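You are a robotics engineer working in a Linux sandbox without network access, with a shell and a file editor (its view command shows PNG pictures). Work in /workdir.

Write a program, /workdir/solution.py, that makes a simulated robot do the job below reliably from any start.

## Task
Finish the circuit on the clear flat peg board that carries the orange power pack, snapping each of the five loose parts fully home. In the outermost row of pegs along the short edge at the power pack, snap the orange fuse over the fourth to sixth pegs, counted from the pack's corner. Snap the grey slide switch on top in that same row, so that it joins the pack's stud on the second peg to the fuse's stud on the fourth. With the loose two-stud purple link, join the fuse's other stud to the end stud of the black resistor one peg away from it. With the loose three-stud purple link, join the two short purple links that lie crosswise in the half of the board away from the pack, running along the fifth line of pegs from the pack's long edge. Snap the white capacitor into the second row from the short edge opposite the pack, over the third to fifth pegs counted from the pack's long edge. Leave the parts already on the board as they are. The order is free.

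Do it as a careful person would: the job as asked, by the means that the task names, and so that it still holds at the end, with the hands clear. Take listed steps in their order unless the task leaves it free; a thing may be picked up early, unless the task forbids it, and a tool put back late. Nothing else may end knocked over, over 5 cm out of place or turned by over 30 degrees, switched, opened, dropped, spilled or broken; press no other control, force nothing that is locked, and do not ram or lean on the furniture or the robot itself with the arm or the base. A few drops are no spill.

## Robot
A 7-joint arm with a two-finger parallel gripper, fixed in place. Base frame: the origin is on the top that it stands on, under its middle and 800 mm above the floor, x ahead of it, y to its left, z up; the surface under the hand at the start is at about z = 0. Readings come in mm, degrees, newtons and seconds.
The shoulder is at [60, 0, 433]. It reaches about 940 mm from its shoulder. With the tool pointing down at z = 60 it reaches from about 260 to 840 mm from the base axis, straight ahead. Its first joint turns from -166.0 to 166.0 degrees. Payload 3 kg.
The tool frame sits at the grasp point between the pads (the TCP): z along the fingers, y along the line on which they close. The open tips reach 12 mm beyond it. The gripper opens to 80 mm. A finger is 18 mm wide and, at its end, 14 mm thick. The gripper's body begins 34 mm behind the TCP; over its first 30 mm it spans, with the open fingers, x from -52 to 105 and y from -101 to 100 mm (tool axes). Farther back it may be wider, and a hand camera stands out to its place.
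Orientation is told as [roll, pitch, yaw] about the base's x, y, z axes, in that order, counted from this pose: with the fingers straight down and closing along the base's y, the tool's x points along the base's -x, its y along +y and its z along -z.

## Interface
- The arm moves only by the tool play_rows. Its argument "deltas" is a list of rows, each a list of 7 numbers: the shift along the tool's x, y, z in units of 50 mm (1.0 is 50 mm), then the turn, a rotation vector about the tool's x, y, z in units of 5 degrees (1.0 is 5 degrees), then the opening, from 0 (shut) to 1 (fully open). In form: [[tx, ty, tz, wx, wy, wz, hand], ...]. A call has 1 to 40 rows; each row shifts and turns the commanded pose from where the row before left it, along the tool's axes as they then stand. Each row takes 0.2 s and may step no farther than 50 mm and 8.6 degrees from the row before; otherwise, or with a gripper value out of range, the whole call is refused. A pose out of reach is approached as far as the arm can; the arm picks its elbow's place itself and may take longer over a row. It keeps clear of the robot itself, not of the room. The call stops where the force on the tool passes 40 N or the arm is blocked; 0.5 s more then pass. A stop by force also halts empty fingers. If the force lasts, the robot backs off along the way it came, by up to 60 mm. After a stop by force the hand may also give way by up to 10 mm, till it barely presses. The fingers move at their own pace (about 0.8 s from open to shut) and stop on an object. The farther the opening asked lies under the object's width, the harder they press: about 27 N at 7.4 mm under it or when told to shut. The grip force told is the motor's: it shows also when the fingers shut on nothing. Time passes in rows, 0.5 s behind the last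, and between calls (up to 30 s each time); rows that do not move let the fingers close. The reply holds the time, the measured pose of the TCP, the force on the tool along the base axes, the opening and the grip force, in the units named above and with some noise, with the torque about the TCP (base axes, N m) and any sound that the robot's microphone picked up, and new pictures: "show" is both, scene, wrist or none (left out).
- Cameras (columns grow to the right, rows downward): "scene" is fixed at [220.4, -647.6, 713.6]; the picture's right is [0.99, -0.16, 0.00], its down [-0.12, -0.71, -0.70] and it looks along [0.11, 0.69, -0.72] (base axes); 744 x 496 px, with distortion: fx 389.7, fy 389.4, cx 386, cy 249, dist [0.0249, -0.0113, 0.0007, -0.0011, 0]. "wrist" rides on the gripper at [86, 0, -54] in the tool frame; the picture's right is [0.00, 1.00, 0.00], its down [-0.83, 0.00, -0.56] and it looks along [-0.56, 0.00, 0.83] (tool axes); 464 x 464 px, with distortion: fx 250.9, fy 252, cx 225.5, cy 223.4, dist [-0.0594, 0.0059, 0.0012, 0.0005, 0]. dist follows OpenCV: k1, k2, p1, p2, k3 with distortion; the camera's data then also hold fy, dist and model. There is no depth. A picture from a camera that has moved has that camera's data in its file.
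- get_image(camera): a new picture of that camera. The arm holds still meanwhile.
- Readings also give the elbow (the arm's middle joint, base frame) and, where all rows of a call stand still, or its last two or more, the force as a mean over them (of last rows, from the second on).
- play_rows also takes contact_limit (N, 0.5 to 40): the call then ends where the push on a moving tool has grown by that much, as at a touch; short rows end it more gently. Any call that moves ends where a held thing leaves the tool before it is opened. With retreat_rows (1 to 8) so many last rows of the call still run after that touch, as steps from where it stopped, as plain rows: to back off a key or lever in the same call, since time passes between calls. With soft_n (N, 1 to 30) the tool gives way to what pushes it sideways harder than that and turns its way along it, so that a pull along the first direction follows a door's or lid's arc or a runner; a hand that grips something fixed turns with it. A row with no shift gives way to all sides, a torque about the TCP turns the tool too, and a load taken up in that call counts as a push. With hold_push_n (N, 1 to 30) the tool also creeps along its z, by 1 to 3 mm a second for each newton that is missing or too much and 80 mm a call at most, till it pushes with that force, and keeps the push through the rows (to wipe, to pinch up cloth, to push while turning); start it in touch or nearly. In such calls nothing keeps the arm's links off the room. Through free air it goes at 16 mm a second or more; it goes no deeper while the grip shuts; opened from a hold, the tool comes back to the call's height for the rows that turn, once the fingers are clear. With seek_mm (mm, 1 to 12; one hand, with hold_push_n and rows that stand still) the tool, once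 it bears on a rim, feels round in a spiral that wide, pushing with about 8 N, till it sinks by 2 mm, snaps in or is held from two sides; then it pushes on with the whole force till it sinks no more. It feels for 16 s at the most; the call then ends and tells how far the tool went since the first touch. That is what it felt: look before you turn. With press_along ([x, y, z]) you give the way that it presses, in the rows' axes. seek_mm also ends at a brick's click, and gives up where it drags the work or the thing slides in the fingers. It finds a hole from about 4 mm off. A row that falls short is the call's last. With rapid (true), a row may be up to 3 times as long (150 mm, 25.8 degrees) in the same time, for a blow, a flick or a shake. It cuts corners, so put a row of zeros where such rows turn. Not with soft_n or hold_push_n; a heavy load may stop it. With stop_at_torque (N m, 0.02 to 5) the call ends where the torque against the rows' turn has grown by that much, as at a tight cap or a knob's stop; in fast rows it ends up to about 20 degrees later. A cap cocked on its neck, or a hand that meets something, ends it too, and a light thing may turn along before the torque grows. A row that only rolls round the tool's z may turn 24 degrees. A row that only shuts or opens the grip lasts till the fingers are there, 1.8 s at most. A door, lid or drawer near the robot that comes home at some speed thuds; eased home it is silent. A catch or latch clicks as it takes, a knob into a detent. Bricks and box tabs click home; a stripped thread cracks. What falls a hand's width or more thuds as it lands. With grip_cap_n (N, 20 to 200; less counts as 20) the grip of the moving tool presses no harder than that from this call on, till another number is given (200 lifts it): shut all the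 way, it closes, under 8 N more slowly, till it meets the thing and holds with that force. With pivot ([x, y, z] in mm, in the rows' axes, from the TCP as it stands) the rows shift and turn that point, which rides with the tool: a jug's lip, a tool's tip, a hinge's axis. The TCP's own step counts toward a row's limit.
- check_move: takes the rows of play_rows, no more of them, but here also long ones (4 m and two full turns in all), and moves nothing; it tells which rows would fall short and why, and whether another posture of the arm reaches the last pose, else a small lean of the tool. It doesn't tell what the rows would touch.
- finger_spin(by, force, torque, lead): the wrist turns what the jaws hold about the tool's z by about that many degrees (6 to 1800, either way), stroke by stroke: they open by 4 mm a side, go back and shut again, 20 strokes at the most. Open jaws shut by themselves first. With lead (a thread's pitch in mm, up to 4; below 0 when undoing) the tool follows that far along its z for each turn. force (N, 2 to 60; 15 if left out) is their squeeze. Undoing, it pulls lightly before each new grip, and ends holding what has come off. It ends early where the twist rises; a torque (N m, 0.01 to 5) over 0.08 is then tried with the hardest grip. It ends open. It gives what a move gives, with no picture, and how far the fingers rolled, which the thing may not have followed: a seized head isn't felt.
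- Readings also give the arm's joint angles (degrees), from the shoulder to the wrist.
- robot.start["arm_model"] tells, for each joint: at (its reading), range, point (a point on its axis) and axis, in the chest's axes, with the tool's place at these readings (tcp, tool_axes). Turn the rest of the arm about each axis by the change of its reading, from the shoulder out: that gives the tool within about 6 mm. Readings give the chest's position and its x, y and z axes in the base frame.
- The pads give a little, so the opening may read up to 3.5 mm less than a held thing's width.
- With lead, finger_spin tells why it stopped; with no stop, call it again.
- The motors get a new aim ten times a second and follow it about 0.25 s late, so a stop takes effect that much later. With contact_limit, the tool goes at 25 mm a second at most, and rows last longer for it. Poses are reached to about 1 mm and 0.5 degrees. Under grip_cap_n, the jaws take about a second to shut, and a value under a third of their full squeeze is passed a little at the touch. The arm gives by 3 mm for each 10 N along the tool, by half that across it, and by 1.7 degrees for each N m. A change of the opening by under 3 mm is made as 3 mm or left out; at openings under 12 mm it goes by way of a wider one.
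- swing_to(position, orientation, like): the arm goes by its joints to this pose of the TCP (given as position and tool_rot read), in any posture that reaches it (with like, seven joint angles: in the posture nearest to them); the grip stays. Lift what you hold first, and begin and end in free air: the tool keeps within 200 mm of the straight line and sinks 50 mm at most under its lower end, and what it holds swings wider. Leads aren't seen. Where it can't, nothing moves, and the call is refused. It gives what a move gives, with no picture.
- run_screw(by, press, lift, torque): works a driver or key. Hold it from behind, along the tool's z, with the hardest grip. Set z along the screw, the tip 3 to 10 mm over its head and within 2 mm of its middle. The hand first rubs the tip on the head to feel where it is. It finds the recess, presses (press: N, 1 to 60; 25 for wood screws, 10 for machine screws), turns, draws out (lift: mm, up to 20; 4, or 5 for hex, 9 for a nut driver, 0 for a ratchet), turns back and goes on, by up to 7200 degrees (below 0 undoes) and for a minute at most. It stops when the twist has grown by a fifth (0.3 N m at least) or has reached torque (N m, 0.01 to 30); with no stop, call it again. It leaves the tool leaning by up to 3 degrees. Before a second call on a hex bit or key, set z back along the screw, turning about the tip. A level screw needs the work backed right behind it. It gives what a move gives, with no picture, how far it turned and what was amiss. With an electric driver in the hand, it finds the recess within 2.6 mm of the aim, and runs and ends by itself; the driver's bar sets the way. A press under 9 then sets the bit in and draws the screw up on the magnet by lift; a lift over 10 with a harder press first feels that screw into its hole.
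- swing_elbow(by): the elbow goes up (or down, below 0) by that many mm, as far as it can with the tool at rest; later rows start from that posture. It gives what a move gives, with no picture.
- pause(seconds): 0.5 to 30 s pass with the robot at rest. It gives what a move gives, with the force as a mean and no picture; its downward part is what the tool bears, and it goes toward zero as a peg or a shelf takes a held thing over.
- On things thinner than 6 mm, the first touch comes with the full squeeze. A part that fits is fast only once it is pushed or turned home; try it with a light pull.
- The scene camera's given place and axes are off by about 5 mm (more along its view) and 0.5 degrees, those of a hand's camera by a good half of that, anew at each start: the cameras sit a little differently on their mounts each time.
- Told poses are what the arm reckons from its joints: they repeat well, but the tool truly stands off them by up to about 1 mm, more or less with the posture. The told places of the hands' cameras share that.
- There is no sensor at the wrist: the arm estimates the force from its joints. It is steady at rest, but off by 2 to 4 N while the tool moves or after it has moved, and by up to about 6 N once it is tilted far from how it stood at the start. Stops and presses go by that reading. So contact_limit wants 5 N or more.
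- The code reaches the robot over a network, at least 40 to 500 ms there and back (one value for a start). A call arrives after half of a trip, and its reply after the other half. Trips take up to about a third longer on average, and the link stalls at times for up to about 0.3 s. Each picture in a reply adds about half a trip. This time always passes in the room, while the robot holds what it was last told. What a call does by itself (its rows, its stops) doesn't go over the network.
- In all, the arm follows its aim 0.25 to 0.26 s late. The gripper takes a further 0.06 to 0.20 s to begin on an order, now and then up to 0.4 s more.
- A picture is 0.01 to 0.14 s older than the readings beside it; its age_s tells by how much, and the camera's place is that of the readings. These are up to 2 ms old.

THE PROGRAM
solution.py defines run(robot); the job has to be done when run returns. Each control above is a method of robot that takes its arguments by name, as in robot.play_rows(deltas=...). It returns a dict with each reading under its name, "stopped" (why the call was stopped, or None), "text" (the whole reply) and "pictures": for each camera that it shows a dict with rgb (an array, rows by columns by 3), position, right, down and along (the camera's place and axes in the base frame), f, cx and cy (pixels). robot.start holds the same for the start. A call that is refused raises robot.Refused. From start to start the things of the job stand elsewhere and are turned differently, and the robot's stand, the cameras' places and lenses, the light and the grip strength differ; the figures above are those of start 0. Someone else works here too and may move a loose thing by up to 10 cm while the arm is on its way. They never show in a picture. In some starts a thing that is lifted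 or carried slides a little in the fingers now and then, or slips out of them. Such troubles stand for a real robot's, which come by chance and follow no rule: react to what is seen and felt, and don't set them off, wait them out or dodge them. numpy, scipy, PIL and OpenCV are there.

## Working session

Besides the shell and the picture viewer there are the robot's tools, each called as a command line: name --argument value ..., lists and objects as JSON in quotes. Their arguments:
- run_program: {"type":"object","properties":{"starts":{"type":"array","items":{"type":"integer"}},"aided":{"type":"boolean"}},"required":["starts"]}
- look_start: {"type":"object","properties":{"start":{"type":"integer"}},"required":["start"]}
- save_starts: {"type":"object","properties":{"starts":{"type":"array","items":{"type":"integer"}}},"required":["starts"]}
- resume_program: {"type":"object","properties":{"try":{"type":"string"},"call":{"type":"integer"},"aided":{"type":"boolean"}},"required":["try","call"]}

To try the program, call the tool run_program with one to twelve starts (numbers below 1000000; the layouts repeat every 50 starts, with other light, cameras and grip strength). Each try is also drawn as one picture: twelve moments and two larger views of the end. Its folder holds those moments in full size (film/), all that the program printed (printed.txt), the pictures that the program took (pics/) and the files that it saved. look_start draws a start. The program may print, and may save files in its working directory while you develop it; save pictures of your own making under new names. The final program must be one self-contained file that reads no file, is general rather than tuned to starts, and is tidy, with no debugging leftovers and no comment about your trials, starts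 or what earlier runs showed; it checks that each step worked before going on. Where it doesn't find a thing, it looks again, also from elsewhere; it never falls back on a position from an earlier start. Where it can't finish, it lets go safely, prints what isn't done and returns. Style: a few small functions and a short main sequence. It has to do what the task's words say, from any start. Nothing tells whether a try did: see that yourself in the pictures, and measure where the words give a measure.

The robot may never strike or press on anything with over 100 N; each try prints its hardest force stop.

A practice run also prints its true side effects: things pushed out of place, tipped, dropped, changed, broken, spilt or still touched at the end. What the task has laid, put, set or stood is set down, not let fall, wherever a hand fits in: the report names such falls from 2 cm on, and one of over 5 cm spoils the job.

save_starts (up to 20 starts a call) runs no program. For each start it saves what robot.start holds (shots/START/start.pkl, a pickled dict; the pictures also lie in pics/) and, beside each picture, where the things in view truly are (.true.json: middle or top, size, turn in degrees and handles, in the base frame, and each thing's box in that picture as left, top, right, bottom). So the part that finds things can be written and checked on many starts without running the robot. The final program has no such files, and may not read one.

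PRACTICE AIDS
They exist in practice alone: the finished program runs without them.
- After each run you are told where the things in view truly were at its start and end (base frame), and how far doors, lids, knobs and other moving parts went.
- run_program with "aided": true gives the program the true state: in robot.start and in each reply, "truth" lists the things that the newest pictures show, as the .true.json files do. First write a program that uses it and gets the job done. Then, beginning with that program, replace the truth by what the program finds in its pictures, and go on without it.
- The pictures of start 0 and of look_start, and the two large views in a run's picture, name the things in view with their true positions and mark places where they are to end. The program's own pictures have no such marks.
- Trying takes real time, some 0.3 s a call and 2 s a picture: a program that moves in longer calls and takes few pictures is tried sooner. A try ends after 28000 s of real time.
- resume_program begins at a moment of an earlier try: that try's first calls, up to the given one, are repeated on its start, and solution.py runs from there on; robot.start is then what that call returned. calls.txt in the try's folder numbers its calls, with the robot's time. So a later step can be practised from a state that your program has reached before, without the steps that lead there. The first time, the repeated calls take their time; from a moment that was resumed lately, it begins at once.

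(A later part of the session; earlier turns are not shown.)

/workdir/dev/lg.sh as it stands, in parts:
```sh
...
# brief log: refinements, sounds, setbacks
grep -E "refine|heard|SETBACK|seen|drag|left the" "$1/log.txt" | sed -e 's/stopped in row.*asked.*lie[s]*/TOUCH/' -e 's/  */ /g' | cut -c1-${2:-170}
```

```bash
cd /workdir && cat dev/p3.py
```

```text
# The job

class Bench:
    """The arm, and what it knows of the board and the loose parts."""

    def __init__(self, robot):
        self.arm = Arm(robot)
        self.start = self.arm.hand
        self.mount = np.eye(4)
        self.board = None
        self.slid = np.zeros(2)
        self.fitted = list(FITTED)
        self.loose = {}
        self.handled = set()
        self.dark = None

    # Looking

    def look(self):
        return View(self.arm.robot.get_image(camera="wrist")["pictures"]["wrist"], self.mount)

    def look_from(self, T, height, twist=None):
        """A view from above a pose, or from as near to that as the arm reaches."""
        distance, bearing = polar(T)[:2]
        if twist is None:
            twist = 180 if distance < 320 else 0
        self.arm.travel(from_polar(np.clip(distance, 300, 730), bearing, height, twist), height)
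        return self.look()

    def look_round(self, T, height):
        twists = (-90, 0, 90, 180) if polar(self.arm.hand)[3] < 45 else (180, 90, 0, -90)
        return (self.look_from(T, height, twist) for twist in twists)

    def parts(self):
        return [(seat.name, seated(seat)) for seat in self.fitted]

    def track_board(self, view, plays=(4, 2)):
        """Updates the board's pose from a view; gives whether the view bears it out."""
        board, (agree,) = refine([view], self.parts(), self.board, (3, 3, 0, 1, 0, 0), plays)
        if agree.sum() < max(3, 0.6 * len(agree)):
            return False
        self.board = board
        return True

    def find_board(self):
        """Finds the board from above where it was last seen, else from above the hand's first place."""
        for place in (self.board, self.start):
            for view in self.look_round(place, 270) if place is not None else ():
                for _, rough in spot(view, "board", 12)[:2]:
                    board, (agree,) = refine([view], self.parts(), rough, (10, 10, 0, 5, 0, 0), (7, 3))
                    if agree.sum() >= 12:
                        self.board = board
                        return
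        raise Setback("the board isn't in sight")

    def survey(self):
        """Finds the board, calibrates the hand's camera on it, and maps what stands round it."""
        scene = View(self.arm.robot.get_image(camera="scene")["pictures"]["scene"], on_hand=False)
        self.board = next((T for _, T in spot(scene, "board", 12) if polar(T)[0] < 1000), None)
        self.find_board()
        high = list(self.look_round(self.board, 270))
        views = high + list(self.look_round(self.board, 130))
        self.board, agree = refine(views, self.parts(), self.board, (5, 5, 0, 2, 0, 0), (7, 3, 2), (5, 5, 5, 0.5, 0.5, 0.5))
        if any(marks.sum() < 0.5 * len(marks) - 2 for marks in agree):
            raise Setback("the views of the board disagree")
        self.mount = inv(views[0].told) @ views[0].camera
        self.dark = cKDTree(dark_places(high, self.board)[:, :2])
        for view in high:
            self.note_parts(view, [seat.name for seat in WANTED if seat.name not in self.loose])

    def is_loose(self, name, T):
        """Whether a part seen at T can be the loose one rather than one that is fitted."""
        if off_board(self.board, T[:3, 3]) > 0:
            return True
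        return name in self.handled and not any(
            outline(other, self.board @ place, T[:3, 3]) < 0 and abs(np.sin(np.radians(heading(T) - heading(self.board @ place)))) < 0.3
            for other, place in self.parts())

    def note_parts(self, view, names):
        """Notes where the named parts lie in a view. Half a long link looks like a short one, so the links compete."""
        links = {name for name in KINDS if "link" in name}
        hits = [(score + 0.08 * (name == "three-stud link"), name, T)
                for name in set(names) | (links if links & set(names) else set())
                for score, T in recognise(view, name, lambda T: self.is_loose(name, T))]
        for score, name, T in sorted(hits, key=lambda hit: hit[0]):
            if name in names and not any(rival > score and norm(other[:2, 3] - T[:2, 3]) < 25 for rival, _, other in hits):
                self.loose[name] = T

    def search(self, names, first=()):
        """Looks round from above all that is known till the named parts are found."""
        visited = []
        while set(names) - set(self.loose):
            places = [T for T in (*first, *self.loose.values(), self.board, self.start)
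                      if all(norm(T[:2, 3] - other[:2, 3]) > 70 for other in visited)]
            if not places:
                return
            visited.append(places[0])
            for view in self.look_round(places[0], 250):
                self.note_parts(view, set(names) - set(self.loose))
                if not set(names) - set(self.loose):
                    return

    def locate(self, name):
        """The rough pose of a loose part, freshly seen from above."""
        last = [self.loose.pop(name)] if name in self.loose else []
        if last:
            self.note_parts(self.look_from(last[0], 150), [name])
        self.search([name], last)
        if name not in self.loose:
            raise Setback(f"the {name} isn't in sight")
        return self.loose[name]

    def track_part(self, view, name, T, freedom, plays):
        view.mask(name, T, True)
        T, (agree,) = refine([view], [(name, pose())], T, freedom, plays)
        if agree.sum() < len(marks(name)) - (2 if KINDS[name].ink else 1):
            raise Setback(f"the {name} isn't where it was expected")
        return T

    # Planning

    def has_room(self, hand, spare=0, reach=REACH):
        """Whether a hand pose is in range and clear of what stands on the table."""
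        distance, _, _, twist, _, _ = polar(hand)
        return (reach[0] + spare < distance < reach[1] - spare and TWIST[0] + spare / 4 < twist < TWIST[1] - spare / 4
                and self.dark.query(apply(hand, HAND)[:, :2])[0].min() > 8 + spare)

    def over_lead(self, hand):
        return cKDTree(apply(hand, HAND)[:, :2]).query(apply(self.board, LEAD)[:, :2])[0].min() < 28

    def side(self, seat, board, spare=0):
        """The way round in which the hand can serve a seat, or None. At 180 the camera is away from the pack."""
        for side in (180, 0):
            if all(self.has_room(board @ seated(seat) @ pose(at, yaw=side), spare) for at in {seat.grip, 0}):
                return side

    def board_can_slide(self, shift):
        rim = grid(*BOARD, 0.08).reshape(-1, 3)
        parts = np.reshape([spine(name, T) for name, T in self.loose.items()], (-1, 3))
        boards = [pose(*shift * part) @ self.board for part in np.linspace(0, 1, 12)]
        gaps = [min(off_board(board, parts).min(initial=99) - 11, self.dark.query(apply(board, rim)[:, :2])[0].min())
                for board in boards]
        return min(gaps) > min(gaps[0] - 3, 14)

    def handle(self, shift):
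        """The bare place nearest the board's middle by which it can be slid, or None."""
        places = [np.array([x, y, PLATE]) for x in range(-70, 71, 28) for y in range(-112, 113, 28)]
        for place in sorted(places, key=norm):
            point = apply(self.board, place)
            hand = Arm.pressing(point, shift)
            if (all(outline(name, T, place) > 18 for name, T in self.parts()) and not self.over_lead(hand)
                    and all(self.has_room(T, reach=(230, 795)) for T in (hand, pose(*shift) @ hand))):
                return point

    def next_seat(self, seats):
        """A seat that can be served now; if none can, the board is slid till one can."""
        ready = [seat for seat in seats if seat.after not in [other.name for other in seats]]
        if all(self.side(seat, self.board) is None for seat in ready):
            self.slide_board(self.plan_slide([seats] + [[seat] for seat in ready]))
        for seat in ready:
            if self.side(seat, self.board) is not None:
                return seat
        raise Setback("the board didn't slide far enough")

    def plan_slide(self, groups):
        for seats in groups:
            for shift in SHIFTS:
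                if (all(self.side(seat, pose(*shift) @ self.board, 16) is not None for seat in seats)
                        and self.board_can_slide(shift) and self.handle(shift) is not None):
                    return shift
        raise Setback("the board can't be brought into reach")

    def clear_shift(self, name, T):
        """The shortest shift that takes a part to bare table with room all round."""
        others = [(other, place) for other, place in self.loose.items() if other != name]
        for shift in SHIFTS:
            points = spine(name, pose(*shift) @ T)
            hands = [pose(*shift) @ T @ pose(yaw=turn) for turn in (0, 180)]
            if (off_board(self.board, points).min() > 45 and all(outline(*other, points).min() > 45 for other in others)
                    and any(self.has_room(hand, 30) and not self.over_lead(hand) for hand in hands)):
                return shift
        raise Setback(f"there is no room for the {name}")

    # Doing

    def slide_board(self, shift):
        before, point = self.board, self.handle(shift)
        self.arm.drag(point, shift, 15)
        self.board = pose(*shift) @ before
        self.find_board()
        self.slid += self.board[:2, 3] - before[:2, 3]

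    def slide_part(self, name, T):
        shift = self.clear_shift(name, T)
        studs = apply(T, [[at, 0, BODY] for at in KINDS[name].studs])
        self.arm.drag(max(studs, key=lambda stud: stud[:2] @ shift), shift, 8)
        self.loose[name] = pose(*shift) @ T

    def facing(self, T, grip):
        """A part's pose, taken the way round in which the hand can grip it, or None."""
        for T in sorted((T, T @ pose(yaw=180)), key=lambda T: abs(polar(T @ grip)[3] - (180 if polar(T)[0] < 300 else 45))):
            hand = T @ grip
            if self.has_room(hand, reach=(0, REACH[1])) and not self.over_lead(hand) and self.arm.reaches(pose(z=-3) @ hand):
                return T

    def pick(self, name, T, grip):
        """Grips a part that lies on the table; gives its pose in the hand."""
        arm = self.arm
        arm.rise(110)
        arm.opening = KINDS[name].width + 14
        for height, plays in ((60, (5, 2)), (26, (2,))):
            arm.travel(at_height(T @ grip, height), 110 if height > 26 else 0)
            T = self.track_part(self.look(), name, T, (5, 5, 1, 5, 0, 0), plays)
        arm.move(at_height(T @ grip, 17), 0.6)
        arm.touch(at_height(T @ grip, 7))
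        table = arm.hand[2, 3] - TIP
        if abs(table) > 3:
            raise Setback(f"the fingers didn't reach the table beside the {name}")
        arm.move(at_height(T, table - 0.3) @ grip, 0.5)
        arm.open(0)
        if abs(arm.reply["gripper_width"] + 1 - KINDS[name].width) > 3:
            raise Setback(f"the {name} isn't in the fingers")
        self.handled.add(name)
        self.held = at_height(inv(grip), table - 0.3 - arm.hand[2, 3])
        return self.held

    def carry(self, name, held, goal):
        """Takes a held part to above a pose, as low as the pack's lead allows."""
        hand = at_height(goal, CARRY) @ inv(held)
        lead = apply(self.board, LEAD)
        close = any(outline(name, T @ held, lead).min() < 30 for T in route(self.arm.hand, hand, 10))
        self.arm.travel(hand, hand[2, 3] + 40 * close)

    def place(self, seat, held):
        """Sets a held part on its seat, guided by the marks on the part and on the board."""
        arm, name = self.arm, seat.name
        self.carry(name, held, self.board @ seated(seat))
        for height in (7, 4):
            view = self.look()
            view.mask(name, arm.hand @ held, False)
            if not self.track_board(view):
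                self.find_board()
                raise Setback("the board has moved")
            held = inv(arm.hand) @ self.track_part(view, name, arm.hand @ held, (2, 1, 0.5, 1, 1, 0), (4, 2))
            goal = self.board @ seated(seat) @ inv(held)
            arm.move(pose(z=height) @ goal, 0.6)
        arm.snapped = False
        arm.touch(pose(z=-2) @ goal)
        arm.open(KINDS[name].width + 4)
        arm.move(pose(z=25) @ arm.hand)

    def miss(self, seat):
        """How far the part at a seat lies beside it."""
        view = self.look()
        self.track_board(view)
        home = self.board @ seated(seat)
        T = self.track_part(view, seat.name, home @ pose(z=0 if self.arm.snapped else 1.3), (2, 2, 0.5, 2, 1, 0), (3, 2))
        return norm((spine(seat.name, T) - spine(seat.name, home))[:, :2], axis=1).max()

    def snap(self, seat, side):
        """Presses a seated part home at its middle; on the switch the fingers stand astride the slider."""
        arm = self.arm
        if self.miss(seat) > 2.5:
            raise Setback(f"the {seat.name} lies beside its seat")
        top = self.board @ seated(seat) @ pose(z=BODY + TIP, yaw=side)
        arm.open(13 if seat.name == "switch" else 0)
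        arm.move(pose(z=20) @ top)
        arm.move(pose(z=8) @ top, 0.7)
        arm.press(pose(z=-3) @ top)
        if not arm.snapped:
            raise Setback(f"the {seat.name} didn't snap home")
        self.fitted.append(seat)
        del self.loose[seat.name]

    def fit(self, seat):
        side = self.side(seat, self.board)
        grip = pose(seat.grip, 0, TIP + GAP, side)
        T = self.facing(self.locate(seat.name), grip)
        if T is None:
            self.slide_part(seat.name, self.loose[seat.name])
            return
        self.place(seat, self.pick(seat.name, T, grip))
        self.snap(seat, side)

    def recover(self, name):
        if self.arm.holds():
            self.lay_aside(name)
        self.arm.rise(110)

    def lay_aside(self, name):
        """Sets a held part down on the bare table."""
        arm = self.arm
        now = arm.hand @ self.held
        T = pose(*now[:2, 3], yaw=heading(now))
        T = pose(*self.clear_shift(name, T)) @ T
        self.carry(name, self.held, T)
        arm.move(pose(z=14) @ T @ inv(self.held))
        arm.touch(pose(z=-6) @ T @ inv(self.held))
        arm.open(KINDS[name].width + 10)
        self.loose[name] = T


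def run(robot):
    bench = Bench(robot)
    bench.survey()
    bench.search([seat.name for seat in WANTED])
    for _ in range(12):
        seats = [seat for seat in WANTED if seat not in bench.fitted]
        if not seats:
            break
        try:
            seat = bench.next_seat(seats)
            bench.fit(seat)
        except Setback:
            bench.loose[seat.name] = bench.arm.hand if bench.arm.opening == 0 else bench.loose.get(seat.name, bench.arm.hand)
            bench.recover(seat.name)
    if norm(bench.slid) > 20:
        bench.slide_board(-bench.slid)
    bench.look_from(bench.board, 200)
    print("left:", [seat.name for seat in WANTED if seat not in bench.fitted])
```

View /workdir/start0/pics/000_scene.png

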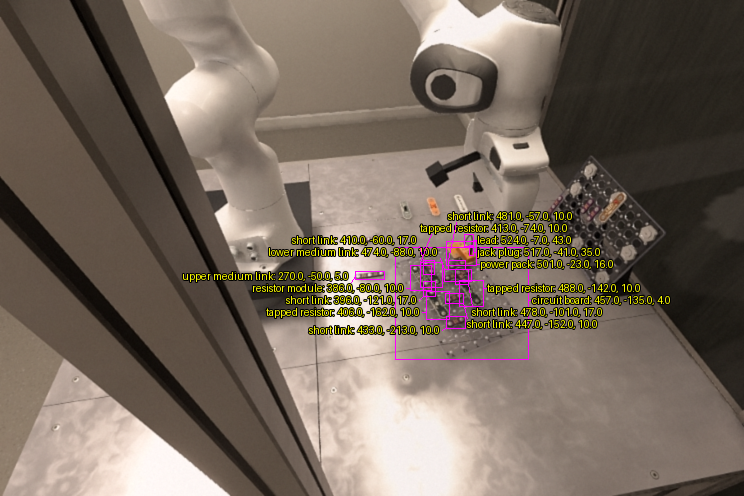

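```bash
cd /workdir && cat tmp/lay2.py && python3 tmp/lay2.py; ls runs/012_start2 | head -30; ls runs/012_start4; cat runs/013_start2/printed.txt | cut -c1-200 | head -40
```

```text
import sys; sys.path.insert(0,'dev')
import numpy as np, geo
from vis import *
TG={'fuse':(4,-126),'sw':(-28,-126),'l2':(56,-116),'l3':(28,42),'cap':(0,98)}
REF={'l3':(270,-50),'l2':(270,70),'sw':(400,170),'fuse':(480,170),'cap':(560,170)}
for s in range(20):
    R,t=geo.tframe(s); b=[x for x in geo.things(s) if x['name']=='circuit board'][0]
    B=pose(*b['centre'][:2],0,b['yaw']); a=np.degrees(np.arctan2(R[1,0],R[0,0]))
    sh=R.T@(np.array([60,0])-t); bc=R.T@(np.array(b['centre'][:2])-t); p=geo.start(s)['position']
    print(s,'shoulderT',sh.round(),'rot',round(a),'boardT',bc.round(),round(wrap(b['yaw']-a)),'z',b['centre'][2],'start',(R.T@(np.array(p[:2])-t)).round(),p[2],'tg',[int(np.hypot(*(apply(B,[*v,0])[:2]-[60,0]))) for v in TG.values()],'parts',[int(np.hypot(*(R@v+t-[60,0]))) for v in REF.values()])
0 shoulderT [60.  0.] rot 0 boardT [ 457. -135.] -166 z 4.0 start [ 464. -168.] 296.3 tg [362, 393, 316, 421, 479] parts [215, 221, 380, 453, 528]
1 shoulderT [ -0. 290.] rot 90 boardT [ 516. -108.] 85 z 4.0 start [ 238. -116.] 288.2 tg [758, 774, 727, 601, 571] parts [434, 348, 417, 494, 572]
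2 shoulderT [  60. -100.] rot 0 boardT [ 608. -116.] -109 z 4.0 start [313. 349.] 199.8 tg [428, 440, 421, 581, 642] parts [215, 270, 434, 499, 568]
3 shoulderT [-208.  258.] rot 45 boardT [479. -44.] -173 z 4.0 start [235. 301.] 290.6 tg [690, 720, 647, 749, 804] parts [568, 513, 614, 693, 773]
4 shoulderT [-50. 240.] rot 90 boardT [ 606. -244.] 99 z 4.0 start [324. 323.] 266.4 tg [905, 926, 865, 765, 749] parts [431, 362, 455, 534, 614]
5 shoulderT [-150.  240.] rot 90 boardT [ 451. -237.] 23 z 4.0 start [173. 392.] 289.0 tg [881, 868, 895, 745, 682] parts [510, 453, 554, 633, 713]
6 shoulderT [-200.  290.] rot 90 boardT [ 367. -235.] 84 z 4.0 start [  46. -139.] 198.1 tg [874, 891, 839, 722, 696] parts [580, 518, 611, 690, 769]
7 shoulderT [  60. -150.] rot 0 boardT [ 352. -227.] 65 z 4.0 start [232. 285.] 270.3 tg [427, 423, 427, 267, 206] parts [232, 304, 466, 528, 593]
8 shoulderT [-100.  290.] rot 90 boardT [ 457. -242.] 99 z 4.0 start [226. 431.] 276.4 tg [849, 872, 805, 722, 715] parts [502, 430, 514, 592, 670]
9 shoulderT [60.  0.] rot 0 boardT [ 474. -287.] -51 z 4.0 start [508.  43.] 227.4 tg [487, 455, 540, 543, 539] parts [215, 221, 380, 453, 528]
10 shoulderT [43. -7.] rot -45 boardT [ 541. -258.] -167 z 4.0 start [405. 115.] 276.8 tg [482, 511, 443, 564, 624] parts [231, 239, 398, 471, 546]
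11 shoulderT [-150.  240.] rot 90 boardT [ 448. -262.] -180 z 4.0 start [176. -89.] 222.3 tg [703, 730, 665, 787, 847] parts [510, 453, 554, 633, 713]
12 shoulderT [ 60. -50.] rot 0 boardT [583.  -9.] 91 z 4.0 start [507. -86.] 229.6 tg [650, 649, 645, 485, 426] parts [210, 241, 404, 474, 546]
13 shoulderT [-50. 240.] rot 90 boardT [ 510. -179.] -57 z 4.0 start [ 150. -192.] 209.4 tg [670, 638, 723, 740, 738] parts [431, 362, 455, 534, 614]
14 shoulderT [-208.  258.] rot 45 boardT [ 408. -239.] -148 z 4.0 start [239. 197.] 223.8 tg [672, 685, 663, 823, 884] parts [568, 513, 614, 693, 773]
15 shoulderT [43. -7.] rot -45 boardT [ 517. -243.] 155 z 4.0 start [393. 234.] 269.3 tg [537, 568, 484, 504, 541] parts [231, 239, 398, 471, 546]
16 shoulderT [  60. -250.] rot 0 boardT [619. -47.] -164 z 4.0 start [ 509. -141.] 254.5 tg [612, 643, 559, 565, 596] parts [290, 382, 540, 593, 652]
17 shoulderT [ 60. -50.] rot 0 boardT [ 502. -105.] -99 z 4.0 start [ 535. -216.] 243.4 tg [319, 322, 331, 487, 543] parts [210, 241, 404, 474, 546]
18 shoulderT [-158.  307.] rot 45 boardT [ 464. -114.] 173 z 4.0 start [  74. -139.] 197.5 tg [699, 729, 653, 747, 800] parts [557, 489, 574, 652, 730]
19 shoulderT [ 60. -50.] rot 0 boardT [ 522. -138.] -8 z 4.0 start [386. 244.] 277.2 tg [496, 466, 543, 498, 475] parts [210, 241, 404, 474, 546]
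calls.txt
film
film.png
log.txt
pics
printed.txt
solution.py
v001.pkl
v004.pkl
v006.pkl
v008.pkl
v010.pkl
v012.pkl
v014.pkl
v016.pkl
v018.pkl
v020.pkl
v023.pkl
v025.pkl
v029.pkl
v031.pkl
v038.pkl
v040.pkl
v043.pkl
v051.pkl
v055.pkl
v057.pkl
v066.pkl
v070.pkl
v075.pkl
calls.txt
film
film.png
log.txt
pics
printed.txt
solution.py
v001.pkl
v004.pkl
v006.pkl
v008.pkl
v010.pkl
v012.pkl
v014.pkl
v016.pkl
v018.pkl
v020.pkl
v023.pkl
v025.pkl
v027.pkl
v029.pkl
v031.pkl
v033.pkl
v035.pkl
v037.pkl
v039.pkl
v051.pkl
v053.pkl
v057.pkl
v059.pkl
v066.pkl
v068.pkl
v071.pkl
v079.pkl
v083.pkl
v085.pkl
v092.pkl
v096.pkl
v099.pkl
v108.pkl
v112.pkl
v114.pkl
v121.pkl
v126.pkl
v131.pkl
v144.pkl
v148.pkl
v150.pkl
v158.pkl
v163.pkl
v169.pkl
v183.pkl
v187.pkl
v189.pkl
v198.pkl
v200.pkl
v208.pkl
v222.pkl
v226.pkl
v228.pkl
v237.pkl
v239.pkl
v244.pkl
v260.pkl
v264.pkl
v266.pkl
v278.pkl
v280.pkl
v286.pkl
v309.pkl
v311.pkl
v313.pkl
[498.8, 55.3, 32.0] [0.6, 0.8, 0.5]
[498.9, 55.3, 31.9] [0.1, 0.4, 2.5]
[498.9, 55.3, 31.9] [-1.6, 0.0, 8.2]
[498.3, 56.2, 28.5] [0.5, 1.7, 0.7] 21.1 []
[498.3, 56.0, 29.3] [-0.1, 1.6, -0.7] 21.1 []
[498.3, 56.1, 31.3] [1.0, 1.4, -1.3] 21.1 []
[498.1, 56.1, 32.7] [0.9, 0.9, -2.2] 21.1 []
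[498.2, 56.1, 34.3] [0.4, 0.2, -0.7] 21.1 []
[497.8, 56.0, 35.5] [0.3, 0.8, -1.6] 21.1 []
[498.6, 56.6, 36.9] [-0.1, 0.6, -0.9] 21.1 []
[497.8, 56.5, 38.4] [1.5, 1.2, -1.5] 21.1 []
```

```bash
cd /workdir && grep -n "snap/" runs/012_start2/log.txt | cut -c1-190 | sed -e 's/stopped in row.*/TOUCH/' | tail -50; cat dev/x1.py
```

```text
100:#75 fit/snap/miss/look PIC wrist
103:#76 fit/snap/open t168.3 [636.5, -55.5, 54.0] [0.0, -1.2, 160.3] F [1.1, -0.5, -0.7] w 0.0 33.3  mean force: [1.08, -0.41, -0.7]
104:#77 fit/snap/move t169.6 [637.3, -55.9, 51.3] [0.0, 0.2, 160.3] F [0.1, 0.6, 1.1] w 0.0 33.5 
105:#78 fit/snap/move t170.9 [636.1, -55.4, 39.6] [0.0, 0.2, 160.3] F [-0.3, 0.0, 1.5] w 0.0 32.7 
106:#79 fit/snap/press/touch t173.5 [636.5, -55.6, 36.2] [0.2, -0.3, 160.3] F [0.2, 0.2, 1.8] w 0.0 33.5 TOUCH
107:#80 fit/snap/press t174.8 [636.7, -55.7, 35.9] [0.2, -0.2, 160.3] F [-0.5, 0.5, 4.5] w 0.0 33.0 
108:#81 fit/snap/press t176.1 [636.9, -55.7, 35.8] [0.2, -0.2, 160.3] F [-1.7, 0.4, 7.3] w 0.0 33.4 
109:#82 fit/snap/press t177.4 [636.5, -55.7, 35.6] [0.2, -0.1, 160.4] F [-0.7, 0.6, 10.4] w 0.0 32.9 
110:#83 fit/snap/press t178.6 [636.3, -55.5, 34.6] [0.2, -0.1, 160.4] F [-3.1, 1.2, 13.8] w 0.0 32.6  heard: snap
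111:#84 fit/snap/press t180.1 [636.1, -55.1, 51.0] [0.2, -0.2, 160.3] F [1.1, -0.5, -1.1] w 0.0 33.2 
152:#118 fit/snap/miss/look PIC wrist
155:#119 fit/snap/open t233.9 [488.1, 24.7, 45.9] [0.0, 1.0, 69.8] F [0.0, -0.2, -0.9] w 0.0 32.9  mean force: [0.1, -0.18, -0.83]
156:#120 fit/snap/move t235.2 [479.4, 1.7, 43.2] [-0.1, -0.2, 70.2] F [0.3, 2.3, -0.5] w 0.0 32.7 
157:#121 fit/snap/move t236.5 [480.9, 0.8, 32.0] [-0.1, -0.2, 70.3] F [1.1, 0.6, 0.9] w 0.0 32.0 
158:#122 fit/snap/move t237.8 [479.8, 2.1, 31.9] [0.4, 0.0, 69.8] F [0.2, 1.0, 0.9] w 0.0 32.4 
159:#123 fit/snap/press/touch t239.8 [479.7, 2.3, 28.3] [0.4, 0.0, 69.8] F [-0.3, 0.2, 0.8] w 0.0 32.4 TOUCH
160:#124 fit/snap/press t241.1 [479.8, 2.1, 27.7] [0.4, 0.0, 69.7] F [-2.7, -0.3, 14.8] w 0.0 32.9 
161:#125 fit/snap/press t242.4 [479.4, 2.1, 26.8] [0.1, 0.0, 70.1] F [-0.8, 0.0, 6.9] w 0.0 32.7  heard: snap
162:#126 fit/snap/press t243.7 [479.7, 1.9, 42.4] [0.1, 0.0, 70.1] F [0.1, 0.4, -1.3] w 0.0 32.8 
195:#152 fit/snap/miss/look PIC wrist
198:#153 fit/snap/open t287.7 [478.0, -27.7, 53.5] [-0.2, -0.2, 160.0] F [0.4, 0.8, -0.7] w 0.0 33.0  mean force: [0.43, 0.81, -0.69]
199:#154 fit/snap/move t288.9 [481.4, -28.4, 51.9] [0.2, 0.0, 160.0] F [-0.6, 0.8, 0.8] w 0.0 33.0 
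200:#155 fit/snap/move t290.2 [481.3, -29.3, 38.9] [0.2, 0.0, 160.0] F [0.0, -0.4, 0.4] w 0.0 32.8 
201:#156 fit/snap/press/touch t293.0 [481.9, -29.6, 33.3] [0.2, 0.0, 160.0] F [1.2, 0.0, 1.7] w 0.0 33.1 TOUCH
202:#157 fit/snap/press t294.3 [482.1, -29.7, 33.2] [-0.3, -0.2, 160.1] F [-0.6, 1.0, 6.9] w 0.0 33.7 
203:#158 fit/snap/press t295.6 [482.1, -29.7, 33.1] [-0.3, -0.2, 160.1] F [-1.5, 0.9, 9.7] w 0.0 33.5 
204:#159 fit/snap/press t297.0 [482.2, -29.5, 33.0] [-0.2, -0.1, 160.0] F [-2.3, -1.1, 12.5] w 0.0 33.2 
205:#160 fit/snap/press t298.2 [481.8, -29.5, 32.1] [-0.3, -0.1, 160.1] F [-0.6, 0.5, 14.6] w 0.0 33.4  heard: snap
206:#161 fit/snap/press t299.8 [481.3, -29.3, 48.0] [-0.3, -0.2, 160.1] F [0.5, -0.1, -2.2] w 0.0 33.7 
260:#204 fit/snap/miss/look PIC wrist
263:#205 fit/snap/open t366.8 [497.8, 54.2, 53.3] [0.1, -0.2, 70.1] F [1.1, 0.7, -1.0] w 13.1 0.0  mean force: [1.14, 0.79, -0.91]
264:#206 fit/snap/move t368.1 [499.0, 56.4, 51.2] [0.1, -0.2, 69.6] F [0.0, 0.7, 0.8] w 13.1 0.0 
265:#207 fit/snap/move t369.4 [497.3, 55.8, 39.2] [-0.1, 0.3, 69.6] F [0.6, 0.2, -0.7] w 13.1 0.0 
266:#208 fit/snap/move t370.7 [498.3, 55.4, 39.5] [0.1, -0.2, 69.6] F [0.7, 0.5, 0.3] w 13.1 0.1 
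267:#209 fit/snap/press/touch t373.7 [498.8, 56.0, 33.6] [-0.1, 0.3, 69.6] F [0.1, 0.0, 0.9] w 13.1 0.0 TOUCH
268:#210 fit/snap/press t375.0 [498.8, 56.2, 33.5] [-0.1, 0.2, 69.7] F [-0.6, -0.1, 3.5] w 13.1 0.1 
269:#211 fit/snap/press t376.3 [498.8, 56.0, 33.4] [-0.2, 0.0, 69.7] F [-0.2, -0.5, 8.6] w 13.1 0.0 
270:#212 fit/snap/press t377.6 [498.8, 55.9, 33.3] [-0.2, 0.0, 69.8] F [-0.7, 1.0, 11.1] w 13.1 0.0 
271:#213 fit/snap/press t378.8 [498.9, 55.9, 33.2] [-0.2, 0.0, 69.7] F [-2.3, -0.8, 16.7] w 13.1 0.2 
272:#214 fit/snap/press t380.1 [498.2, 55.6, 31.8] [-0.2, 0.0, 69.8] F [-2.4, 0.0, 14.1] w 13.3 0.1 
273:#215 fit/snap/press t381.4 [498.2, 55.6, 31.8] [-0.3, -0.1, 69.8] F [-1.5, 0.3, 17.1] w 13.3 0.3 
274:#216 fit/snap/press t382.7 [498.2, 55.6, 31.8] [-0.3, -0.1, 69.8] F [-3.2, 0.1, 22.7] w 13.3 0.3 
275:#217 fit/snap/press t384.0 [498.2, 55.6, 31.8] [-0.5, -0.1, 69.8] F [-1.4, -0.3, 24.5] w 13.3 0.4 
276:#218 fit/snap/press t385.3 [498.2, 55.6, 31.8] [-0.6, -0.2, 69.8] F [-0.5, -0.8, 29.1] w 13.3 0.6 
277:#219 fit/snap/press t386.6 [498.2, 55.7, 31.7] [-0.6, -0.2, 69.8] F [-1.4, -0.9, 32.0] w 13.3 0.1 
278:#220 fit/snap/press t388.4 [498.6, 56.1, 48.1] [-0.1, 0.1, 69.7] F [0.9, 0.2, -1.0] w 13.1 0.1 

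def run(robot):
    arm = Arm(robot); arm.opening = 13
    G = pose(498.5, 55.7, 0, 69.7)
    arm.move(at_height(G, 37), 0.8)
    arm.touch(at_height(G, 28))
    for i in range(3):
        print(arm.reply["position"], arm.reply["force"])
        arm.play([pose(z=-1.5) @ arm.hand] * 2)
    arm.move(at_height(G, 45)); arm.open(30)
    arm.move(at_height(G, 26.5), 0.6); arm.open(0)
    for i in range(8):
        arm.play([pose(z=1.5) @ arm.hand] * 2)
        print(arm.reply["position"], arm.reply["force"], arm.reply["gripper_width"], re.findall("heard.*", arm.reply["text"]))
```

```bash
cd /workdir && for r in runs/007_start13 runs/011_start13 runs/012_start4 runs/012_start14; do echo $r; grep -E "press|heard" $r/log.txt | sed -e 's/stopped in row.*lie[s]*/TOUCH/' | cut -c1-150 | tail -32; done
```

```text
runs/007_start13
runs/011_start13
#63 fit/snap/press/touch t141.3 [480.7, 611.6, 36.0] [0.3, 0.1, 122.8] F [-0.8, -0.9, -1.4] w 0.0 23.0 TOUCH
#64 fit/snap/press t142.6 [480.8, 611.7, 35.7] [0.3, 0.1, 122.8] F [-0.2, -1.3, 1.7] w 0.0 23.2 
#65 fit/snap/press t144.0 [480.7, 611.8, 35.6] [0.2, 0.1, 122.8] F [0.0, -1.4, 3.3] w 0.0 22.5 
#66 fit/snap/press t145.4 [480.9, 611.9, 35.5] [0.0, 0.0, 122.7] F [-0.9, -2.8, 5.5] w 0.0 22.6 
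#67 fit/snap/press t146.8 [481.3, 612.0, 35.4] [0.0, 0.0, 122.7] F [-2.9, -3.0, 8.8] w 0.0 22.9 
#68 fit/snap/press t148.2 [481.1, 612.2, 35.3] [-0.1, 0.0, 122.7] F [-1.7, -3.6, 10.1] w 0.0 22.9 
#69 fit/snap/press t149.6 [481.0, 611.6, 34.2] [-0.1, -0.1, 122.7] F [-2.1, -3.1, 11.0] w 0.0 22.8  heard: snap
#70 fit/snap/press t151.5 [480.5, 611.1, 50.4] [0.2, 0.1, 122.7] F [0.6, -1.1, -2.6] w 0.0 23.3 
#103 fit/snap/press/touch t206.8 [569.3, 468.4, 27.3] [0.2, 0.0, -147.9] F [-2.4, -1.8, -0.4] w 0.0 21.6 TOUCH
#104 fit/snap/press t208.2 [569.0, 469.3, 27.4] [0.3, 0.0, -147.9] F [-1.6, -3.1, 1.9] w 0.0 21.9 
#105 fit/snap/press t209.7 [569.1, 469.0, 27.3] [0.2, 0.1, -147.9] F [-2.1, -1.9, 5.0] w 0.0 21.4 
#106 fit/snap/press t211.1 [569.4, 469.3, 27.2] [0.3, 0.0, -147.9] F [-4.4, -5.1, 7.7] w 0.0 21.9 
#107 fit/snap/press t212.4 [569.2, 469.3, 27.1] [0.2, 0.2, -147.9] F [-2.3, -3.5, 10.4] w 0.0 21.2 
#108 fit/snap/press t213.8 [569.3, 469.2, 27.1] [0.2, 0.2, -147.9] F [-3.5, -2.8, 12.2] w 0.0 21.7 
#109 fit/snap/press t215.2 [569.0, 469.1, 26.3] [0.2, 0.2, -147.9] F [-5.1, -4.9, 15.4] w 0.0 21.9  heard: snap
#110 fit/snap/press t217.1 [568.9, 468.6, 42.4] [0.2, 0.0, -147.9] F [-0.9, -0.4, -1.0] w 0.0 22.1 
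#145 fit/snap/press/touch t280.0 [586.5, 493.4, 33.0] [-0.3, -0.1, -57.9] F [-1.7, 0.4, 1.5] w 0.0 23.2 TOUCH
#146 fit/snap/press t281.4 [586.5, 493.5, 32.9] [-0.3, -0.1, -57.9] F [-1.7, 0.4, 3.0] w 0.0 22.8 
#147 fit/snap/press t282.7 [586.5, 493.4, 32.9] [-0.2, -0.1, -57.9] F [-1.6, 0.2, 6.0] w 0.0 22.8 
#148 fit/snap/press t284.1 [586.6, 493.5, 32.8] [-0.2, -0.1, -57.9] F [-2.2, -0.5, 8.0] w 0.0 23.1 
#149 fit/snap/press t285.5 [586.7, 493.7, 32.7] [-0.2, -0.1, -57.9] F [-4.0, -2.2, 12.2] w 0.0 23.3 
#150 fit/snap/press t286.9 [586.7, 493.7, 32.6] [0.0, 0.0, -57.9] F [-3.3, -1.7, 13.3] w 0.0 22.6 
#151 fit/snap/press t288.3 [586.0, 493.4, 31.6] [0.1, 0.0, -57.8] F [-2.6, -0.5, 14.7] w 0.0 22.6  heard: snap
#152 fit/snap/press t290.1 [586.3, 493.0, 47.2] [-0.3, -0.1, -57.9] F [0.3, 0.8, -2.7] w 0.0 22.9 
#188 fit/snap/press/touch t353.1 [522.7, 437.6, 33.1] [0.1, 0.2, -147.9] F [-0.2, -1.0, 0.6] w 13.2 0.1 TOUCH
#189 fit/snap/press t354.5 [522.8, 437.7, 33.0] [0.1, 0.2, -147.9] F [-1.3, -2.0, 4.2] w 13.2 0.0 
#190 fit/snap/press t355.9 [522.7, 437.7, 33.0] [0.1, 0.3, -147.9] F [-0.2, -1.2, 5.8] w 13.2 0.0 
#191 fit/snap/press t357.3 [522.9, 437.7, 32.9] [0.0, 0.0, -147.8] F [-1.8, -0.9, 8.0] w 13.2 0.0 
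#192 fit/snap/press t358.7 [523.0, 437.8, 32.8] [0.1, 0.0, -147.8] F [-2.8, -3.8, 12.5] w 13.2 0.2 
#193 fit/snap/press t360.1 [523.0, 437.8, 32.8] [0.0, 0.1, -147.8] F [-2.3, -1.6, 13.7] w 13.2 0.1 
#194 fit/snap/press t361.4 [522.6, 437.5, 31.7] [0.0, 0.1, -147.8] F [-2.2, -0.9, 15.1] w 13.2 0.1  heard: snap
#195 fit/snap/press t363.3 [522.2, 437.2, 47.9] [0.1, -0.2, -147.9] F [-0.6, -1.7, -2.0] w 13.2 0.1 
runs/012_start4
#174 fit/snap/press t298.9 [428.0, 605.8, 27.2] [0.1, 0.1, 6.4] F [-0.5, 0.1, 3.0] w 0.0 32.2  stops so far: 1, the hardest at 40 N
#175 fit/snap/press t299.9 [428.3, 606.0, 26.9] [0.1, 0.1, 6.4] F [-1.2, -1.3, 5.9] w 0.0 33.0  stops so far: 1, the hardest at 40 N
#176 fit/snap/press t300.8 [428.4, 606.0, 26.9] [0.2, 0.1, 6.4] F [-2.0, -0.6, 7.5] w 0.0 31.8  stops so far: 1, the hardest at 40 N
#177 fit/snap/press t301.8 [428.6, 606.2, 26.7] [0.3, 0.1, 6.4] F [-2.9, -2.3, 11.3] w 0.0 31.8  stops so far: 1, the hardest at 40 N
#178 fit/snap/press t302.7 [428.6, 606.1, 26.7] [0.4, 0.0, 6.4] F [-1.5, -0.6, 12.1] w 0.0 32.3  stops so far: 1, the hardest at 40 N
#179 fit/snap/press t303.7 [428.0, 605.7, 25.9] [0.3, 0.0, 6.4] F [-2.1, -2.1, 15.2] w 0.0 33.1  heard: snap stops so far: 1, the hardest at 40 N
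#180 fit/snap/press t305.2 [427.2, 605.6, 42.2] [-0.2, 0.1, 6.9] F [-0.6, 0.6, -1.2] w 0.0 32.1  stops so far: 1, the hardest at 40 N
#212 fit/snap/press/touch t343.4 [402.4, 589.1, 32.8] [0.1, -0.2, 96.6] F [0.9, 0.8, 1.4] w 0.0 33.5 TOUCH stops so far: 1, the hardest at 40 N
#213 fit/snap/press t344.3 [402.7, 589.1, 32.7] [0.0, -0.3, 96.6] F [0.4, 1.1, 4.1] w 0.0 33.1  stops so far: 1, the hardest at 40 N
#214 fit/snap/press t345.3 [402.8, 589.1, 32.6] [0.0, -0.3, 96.6] F [-0.3, 1.0, 6.0] w 0.0 33.3  stops so far: 1, the hardest at 40 N
#215 fit/snap/press t346.2 [403.3, 589.0, 32.8] [0.0, -0.3, 96.6] F [-0.9, 0.0, 8.1] w 0.0 33.2  stops so far: 1, the hardest at 40 N
#216 fit/snap/press t347.2 [403.5, 589.2, 32.6] [0.0, -0.3, 96.7] F [-2.2, -2.1, 12.5] w 0.0 33.0  stops so far: 1, the hardest at 40 N
#217 fit/snap/press t348.1 [403.4, 589.2, 32.6] [-0.1, -0.4, 96.6] F [-0.9, -0.3, 13.6] w 0.0 33.0  stops so far: 1, the hardest at 40 N
#218 fit/snap/press t349.1 [403.0, 588.9, 31.2] [-0.1, -0.4, 96.6] F [-2.1, -1.8, 15.4] w 0.0 33.7  heard: snap stops so far: 1, the hardest at 40 N
#219 fit/snap/press t350.5 [401.5, 588.1, 46.8] [0.0, -0.2, 96.6] F [1.2, 1.1, -0.8] w 0.0 32.9  stops so far: 1, the hardest at 40 N
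#249 fit/snap/press/touch t391.8 [484.2, 612.9, 32.8] [0.0, -0.1, 6.6] F [-0.8, 0.7, -0.4] w 13.2 0.1 TOUCH stops so far: 1, the hardest at 40 N
#250 fit/snap/press t392.7 [484.4, 613.2, 32.8] [0.0, -0.1, 6.6] F [-1.5, -0.5, 2.3] w 13.2 0.1  stops so far: 1, the hardest at 40 N
#251 fit/snap/press t393.7 [484.3, 613.1, 32.7] [0.1, -0.2, 6.6] F [-0.5, 1.1, 3.4] w 13.2 0.0  stops so far: 1, the hardest at 40 N
#252 fit/snap/press t394.6 [484.4, 613.4, 32.6] [0.1, -0.2, 6.6] F [-1.5, -1.1, 6.7] w 13.2 0.0  stops so far: 1, the hardest at 40 N
#253 fit/snap/press t395.6 [484.5, 613.4, 32.6] [0.1, -0.2, 6.6] F [-2.0, -1.9, 8.8] w 13.2 0.1  stops so far: 1, the hardest at 40 N
#254 fit/snap/press t396.6 [484.8, 613.6, 32.4] [0.1, -0.2, 6.6] F [-2.8, -2.9, 10.5] w 13.2 0.0  stops so far: 1, the hardest at 40 N
#255 fit/snap/press t397.5 [484.7, 613.5, 32.2] [0.3, -0.3, 6.6] F [-2.1, -2.0, 13.2] w 13.2 0.1  stops so far: 1, the hardest at 40 N
#256 fit/snap/press t398.5 [484.5, 613.2, 31.5] [0.2, -0.2, 6.6] F [-2.9, -3.2, 14.9] w 13.2 0.1  heard: snap stops so far: 1, the hardest at 40 N
#257 fit/snap/press t400.0 [484.2, 612.9, 47.4] [0.0, -0.1, 6.6] F [-1.0, 0.1, -2.8] w 13.2 0.1  stops so far: 1, the hardest at 40 N
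#290 fit/snap/press/touch t443.2 [483.8, 387.8, 29.2] [0.1, 0.0, 6.5] F [-1.6, -1.2, -0.7] w 0.0 32.7 TOUCH stops so far: 1, the hardest at 40 N
#291 fit/snap/press t444.1 [483.8, 387.8, 29.2] [0.1, 0.0, 6.5] F [-2.1, -1.8, 1.2] w 0.0 32.4  stops so far: 1, the hardest at 40 N
#292 fit/snap/press t445.1 [483.8, 387.9, 29.0] [0.2, -0.1, 6.5] F [-1.5, -2.4, 5.1] w 0.0 32.2  stops so far: 1, the hardest at 40 N
#293 fit/snap/press t446.1 [483.8, 388.0, 28.9] [0.2, -0.1, 6.5] F [-2.3, -3.2, 7.5] w 0.0 32.1  stops so far: 1, the hardest at 40 N
#294 fit/snap/press t447.0 [483.8, 388.0, 28.8] [0.2, -0.2, 6.5] F [-3.6, -2.9, 11.8] w 0.0 32.1  stops so far: 1, the hardest at 40 N
#295 fit/snap/press t448.0 [483.8, 388.0, 28.7] [0.3, -0.3, 6.5] F [-2.4, -3.1, 13.4] w 0.0 32.2  stops so far: 1, the hardest at 40 N
#296 fit/snap/press t448.9 [483.5, 387.6, 27.7] [0.2, -0.2, 6.5] F [-2.8, -4.1, 14.4] w 0.0 32.2  heard: snap stops so far: 1, the hardest at 40 N
#297 fit/snap/press t450.3 [483.4, 387.9, 43.7] [0.1, 0.0, 6.5] F [-1.2, 0.0, -2.0] w 0.0 32.6  stops so far: 1, the hardest at 40 N
runs/012_start14
#62 fit/snap/press/touch t126.3 [718.2, 84.4, 27.4] [-0.1, -0.2, 76.8] F [0.4, 1.2, 0.2] w 0.0 18.2 TOUCH
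#63 fit/snap/press t127.4 [718.4, 84.4, 27.2] [-0.1, -0.2, 76.8] F [-1.6, 0.9, 4.3] w 0.0 18.4 
#64 fit/snap/press t128.4 [718.2, 84.4, 27.2] [-0.3, -0.3, 76.8] F [0.6, 0.9, 5.0] w 0.0 18.5 
#65 fit/snap/press t129.5 [718.4, 84.3, 27.1] [-0.2, -0.3, 76.9] F [-1.6, 1.8, 7.5] w 0.0 18.0 
#66 fit/snap/press t130.6 [718.5, 84.4, 27.0] [-0.3, -0.3, 76.8] F [-2.4, 0.5, 11.3] w 0.0 18.6 
#67 fit/snap/press t131.6 [718.5, 84.4, 27.0] [-0.4, 0.0, 76.9] F [-2.1, 1.1, 13.2] w 0.0 18.8 
#68 fit/snap/press t132.9 [718.1, 84.3, 26.0] [-0.5, 0.0, 76.8] F [-3.4, 0.1, 15.4] w 0.0 18.5  heard: snap
#69 fit/snap/press t134.3 [717.3, 84.2, 41.8] [-0.1, 0.1, 76.8] F [-0.1, 0.6, -1.4] w 0.0 18.8 
#105 fit/snap/press/touch t181.1 [724.4, 54.9, 32.7] [0.3, -0.2, 166.6] F [-0.9, 1.6, 1.9] w 0.0 20.0 TOUCH
#106 fit/snap/press t182.1 [724.4, 55.4, 32.6] [0.3, -0.2, 166.6] F [-1.5, 1.4, 5.1] w 0.0 19.5 
#107 fit/snap/press t183.2 [724.1, 55.6, 32.6] [0.3, 0.0, 166.6] F [0.3, 1.5, 6.1] w 0.0 19.9 
#108 fit/snap/press t184.2 [724.3, 55.7, 32.5] [0.3, -0.1, 166.6] F [-2.0, 0.4, 8.6] w 0.0 20.1 
#109 fit/snap/press t185.3 [724.4, 55.6, 32.4] [0.3, 0.0, 166.6] F [-2.4, 1.0, 12.2] w 0.0 19.6 
#110 fit/snap/press t186.3 [724.6, 55.6, 32.3] [0.3, 0.0, 166.6] F [-3.7, 0.9, 14.4] w 0.0 19.9 
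#111 fit/snap/press t187.4 [724.3, 55.8, 31.3] [0.3, 0.1, 166.6] F [-3.5, -0.9, 15.7] w 0.0 19.9  heard: snap
#112 fit/snap/press t188.9 [723.6, 55.7, 46.9] [0.3, -0.2, 166.6] F [-0.3, 0.2, -0.6] w 0.0 19.5 
#141 fit/snap/press/touch t231.3 [731.3, 140.6, 32.8] [0.0, 0.0, 76.5] F [-0.7, 0.4, 1.0] w 13.3 0.0 TOUCH
#142 fit/snap/press t232.3 [731.4, 140.6, 32.7] [0.0, 0.0, 76.5] F [-2.3, 0.1, 4.3] w 13.3 0.0 
#143 fit/snap/press t233.4 [731.4, 140.6, 32.7] [0.0, -0.1, 76.6] F [-1.7, 1.0, 5.8] w 13.3 0.1 
#144 fit/snap/press t234.5 [731.5, 140.6, 32.7] [0.0, -0.1, 76.6] F [-2.5, 0.7, 7.7] w 13.3 0.1 
#145 fit/snap/press t235.5 [731.6, 140.7, 32.6] [-0.1, 0.0, 76.5] F [-3.2, -0.5, 11.4] w 13.3 0.2 
#146 fit/snap/press t236.6 [731.5, 140.7, 32.5] [-0.1, -0.1, 76.5] F [-2.3, 0.3, 12.7] w 13.3 0.0 
#147 fit/snap/press t237.6 [731.1, 140.6, 31.4] [0.0, -0.1, 76.6] F [-5.1, 2.1, 15.5] w 13.7 1.0  heard: snap
#148 fit/snap/press t239.1 [730.0, 141.1, 46.6] [0.0, 0.0, 76.5] F [-0.6, 0.7, -0.6] w 13.3 0.0 
```

```bash
cd /workdir && ls runs/013_start2 runs/013_start2/film; cat runs/013_start2/calls.txt | tail -8 | cut -c1-200
```

```text
runs/013_start2:
calls.txt
film
film.png
log.txt
printed.txt
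solution.py

runs/013_start2/film:
00_0s.png
01_29s.png
02_68s.png
03_92s.png
04_111s.png
05_144s.png
06_171s.png
07_216s.png
08_252s.png
09_298s.png
10_371s.png
11_415s.png
231 405.9 s play_rows
232 407.1 s play_rows
233 408.5 s play_rows
234 409.8 s play_rows
235 411.1 s play_rows
236 412.4 s play_rows
237 413.6 s play_rows
238 414.9 s play_rows
```

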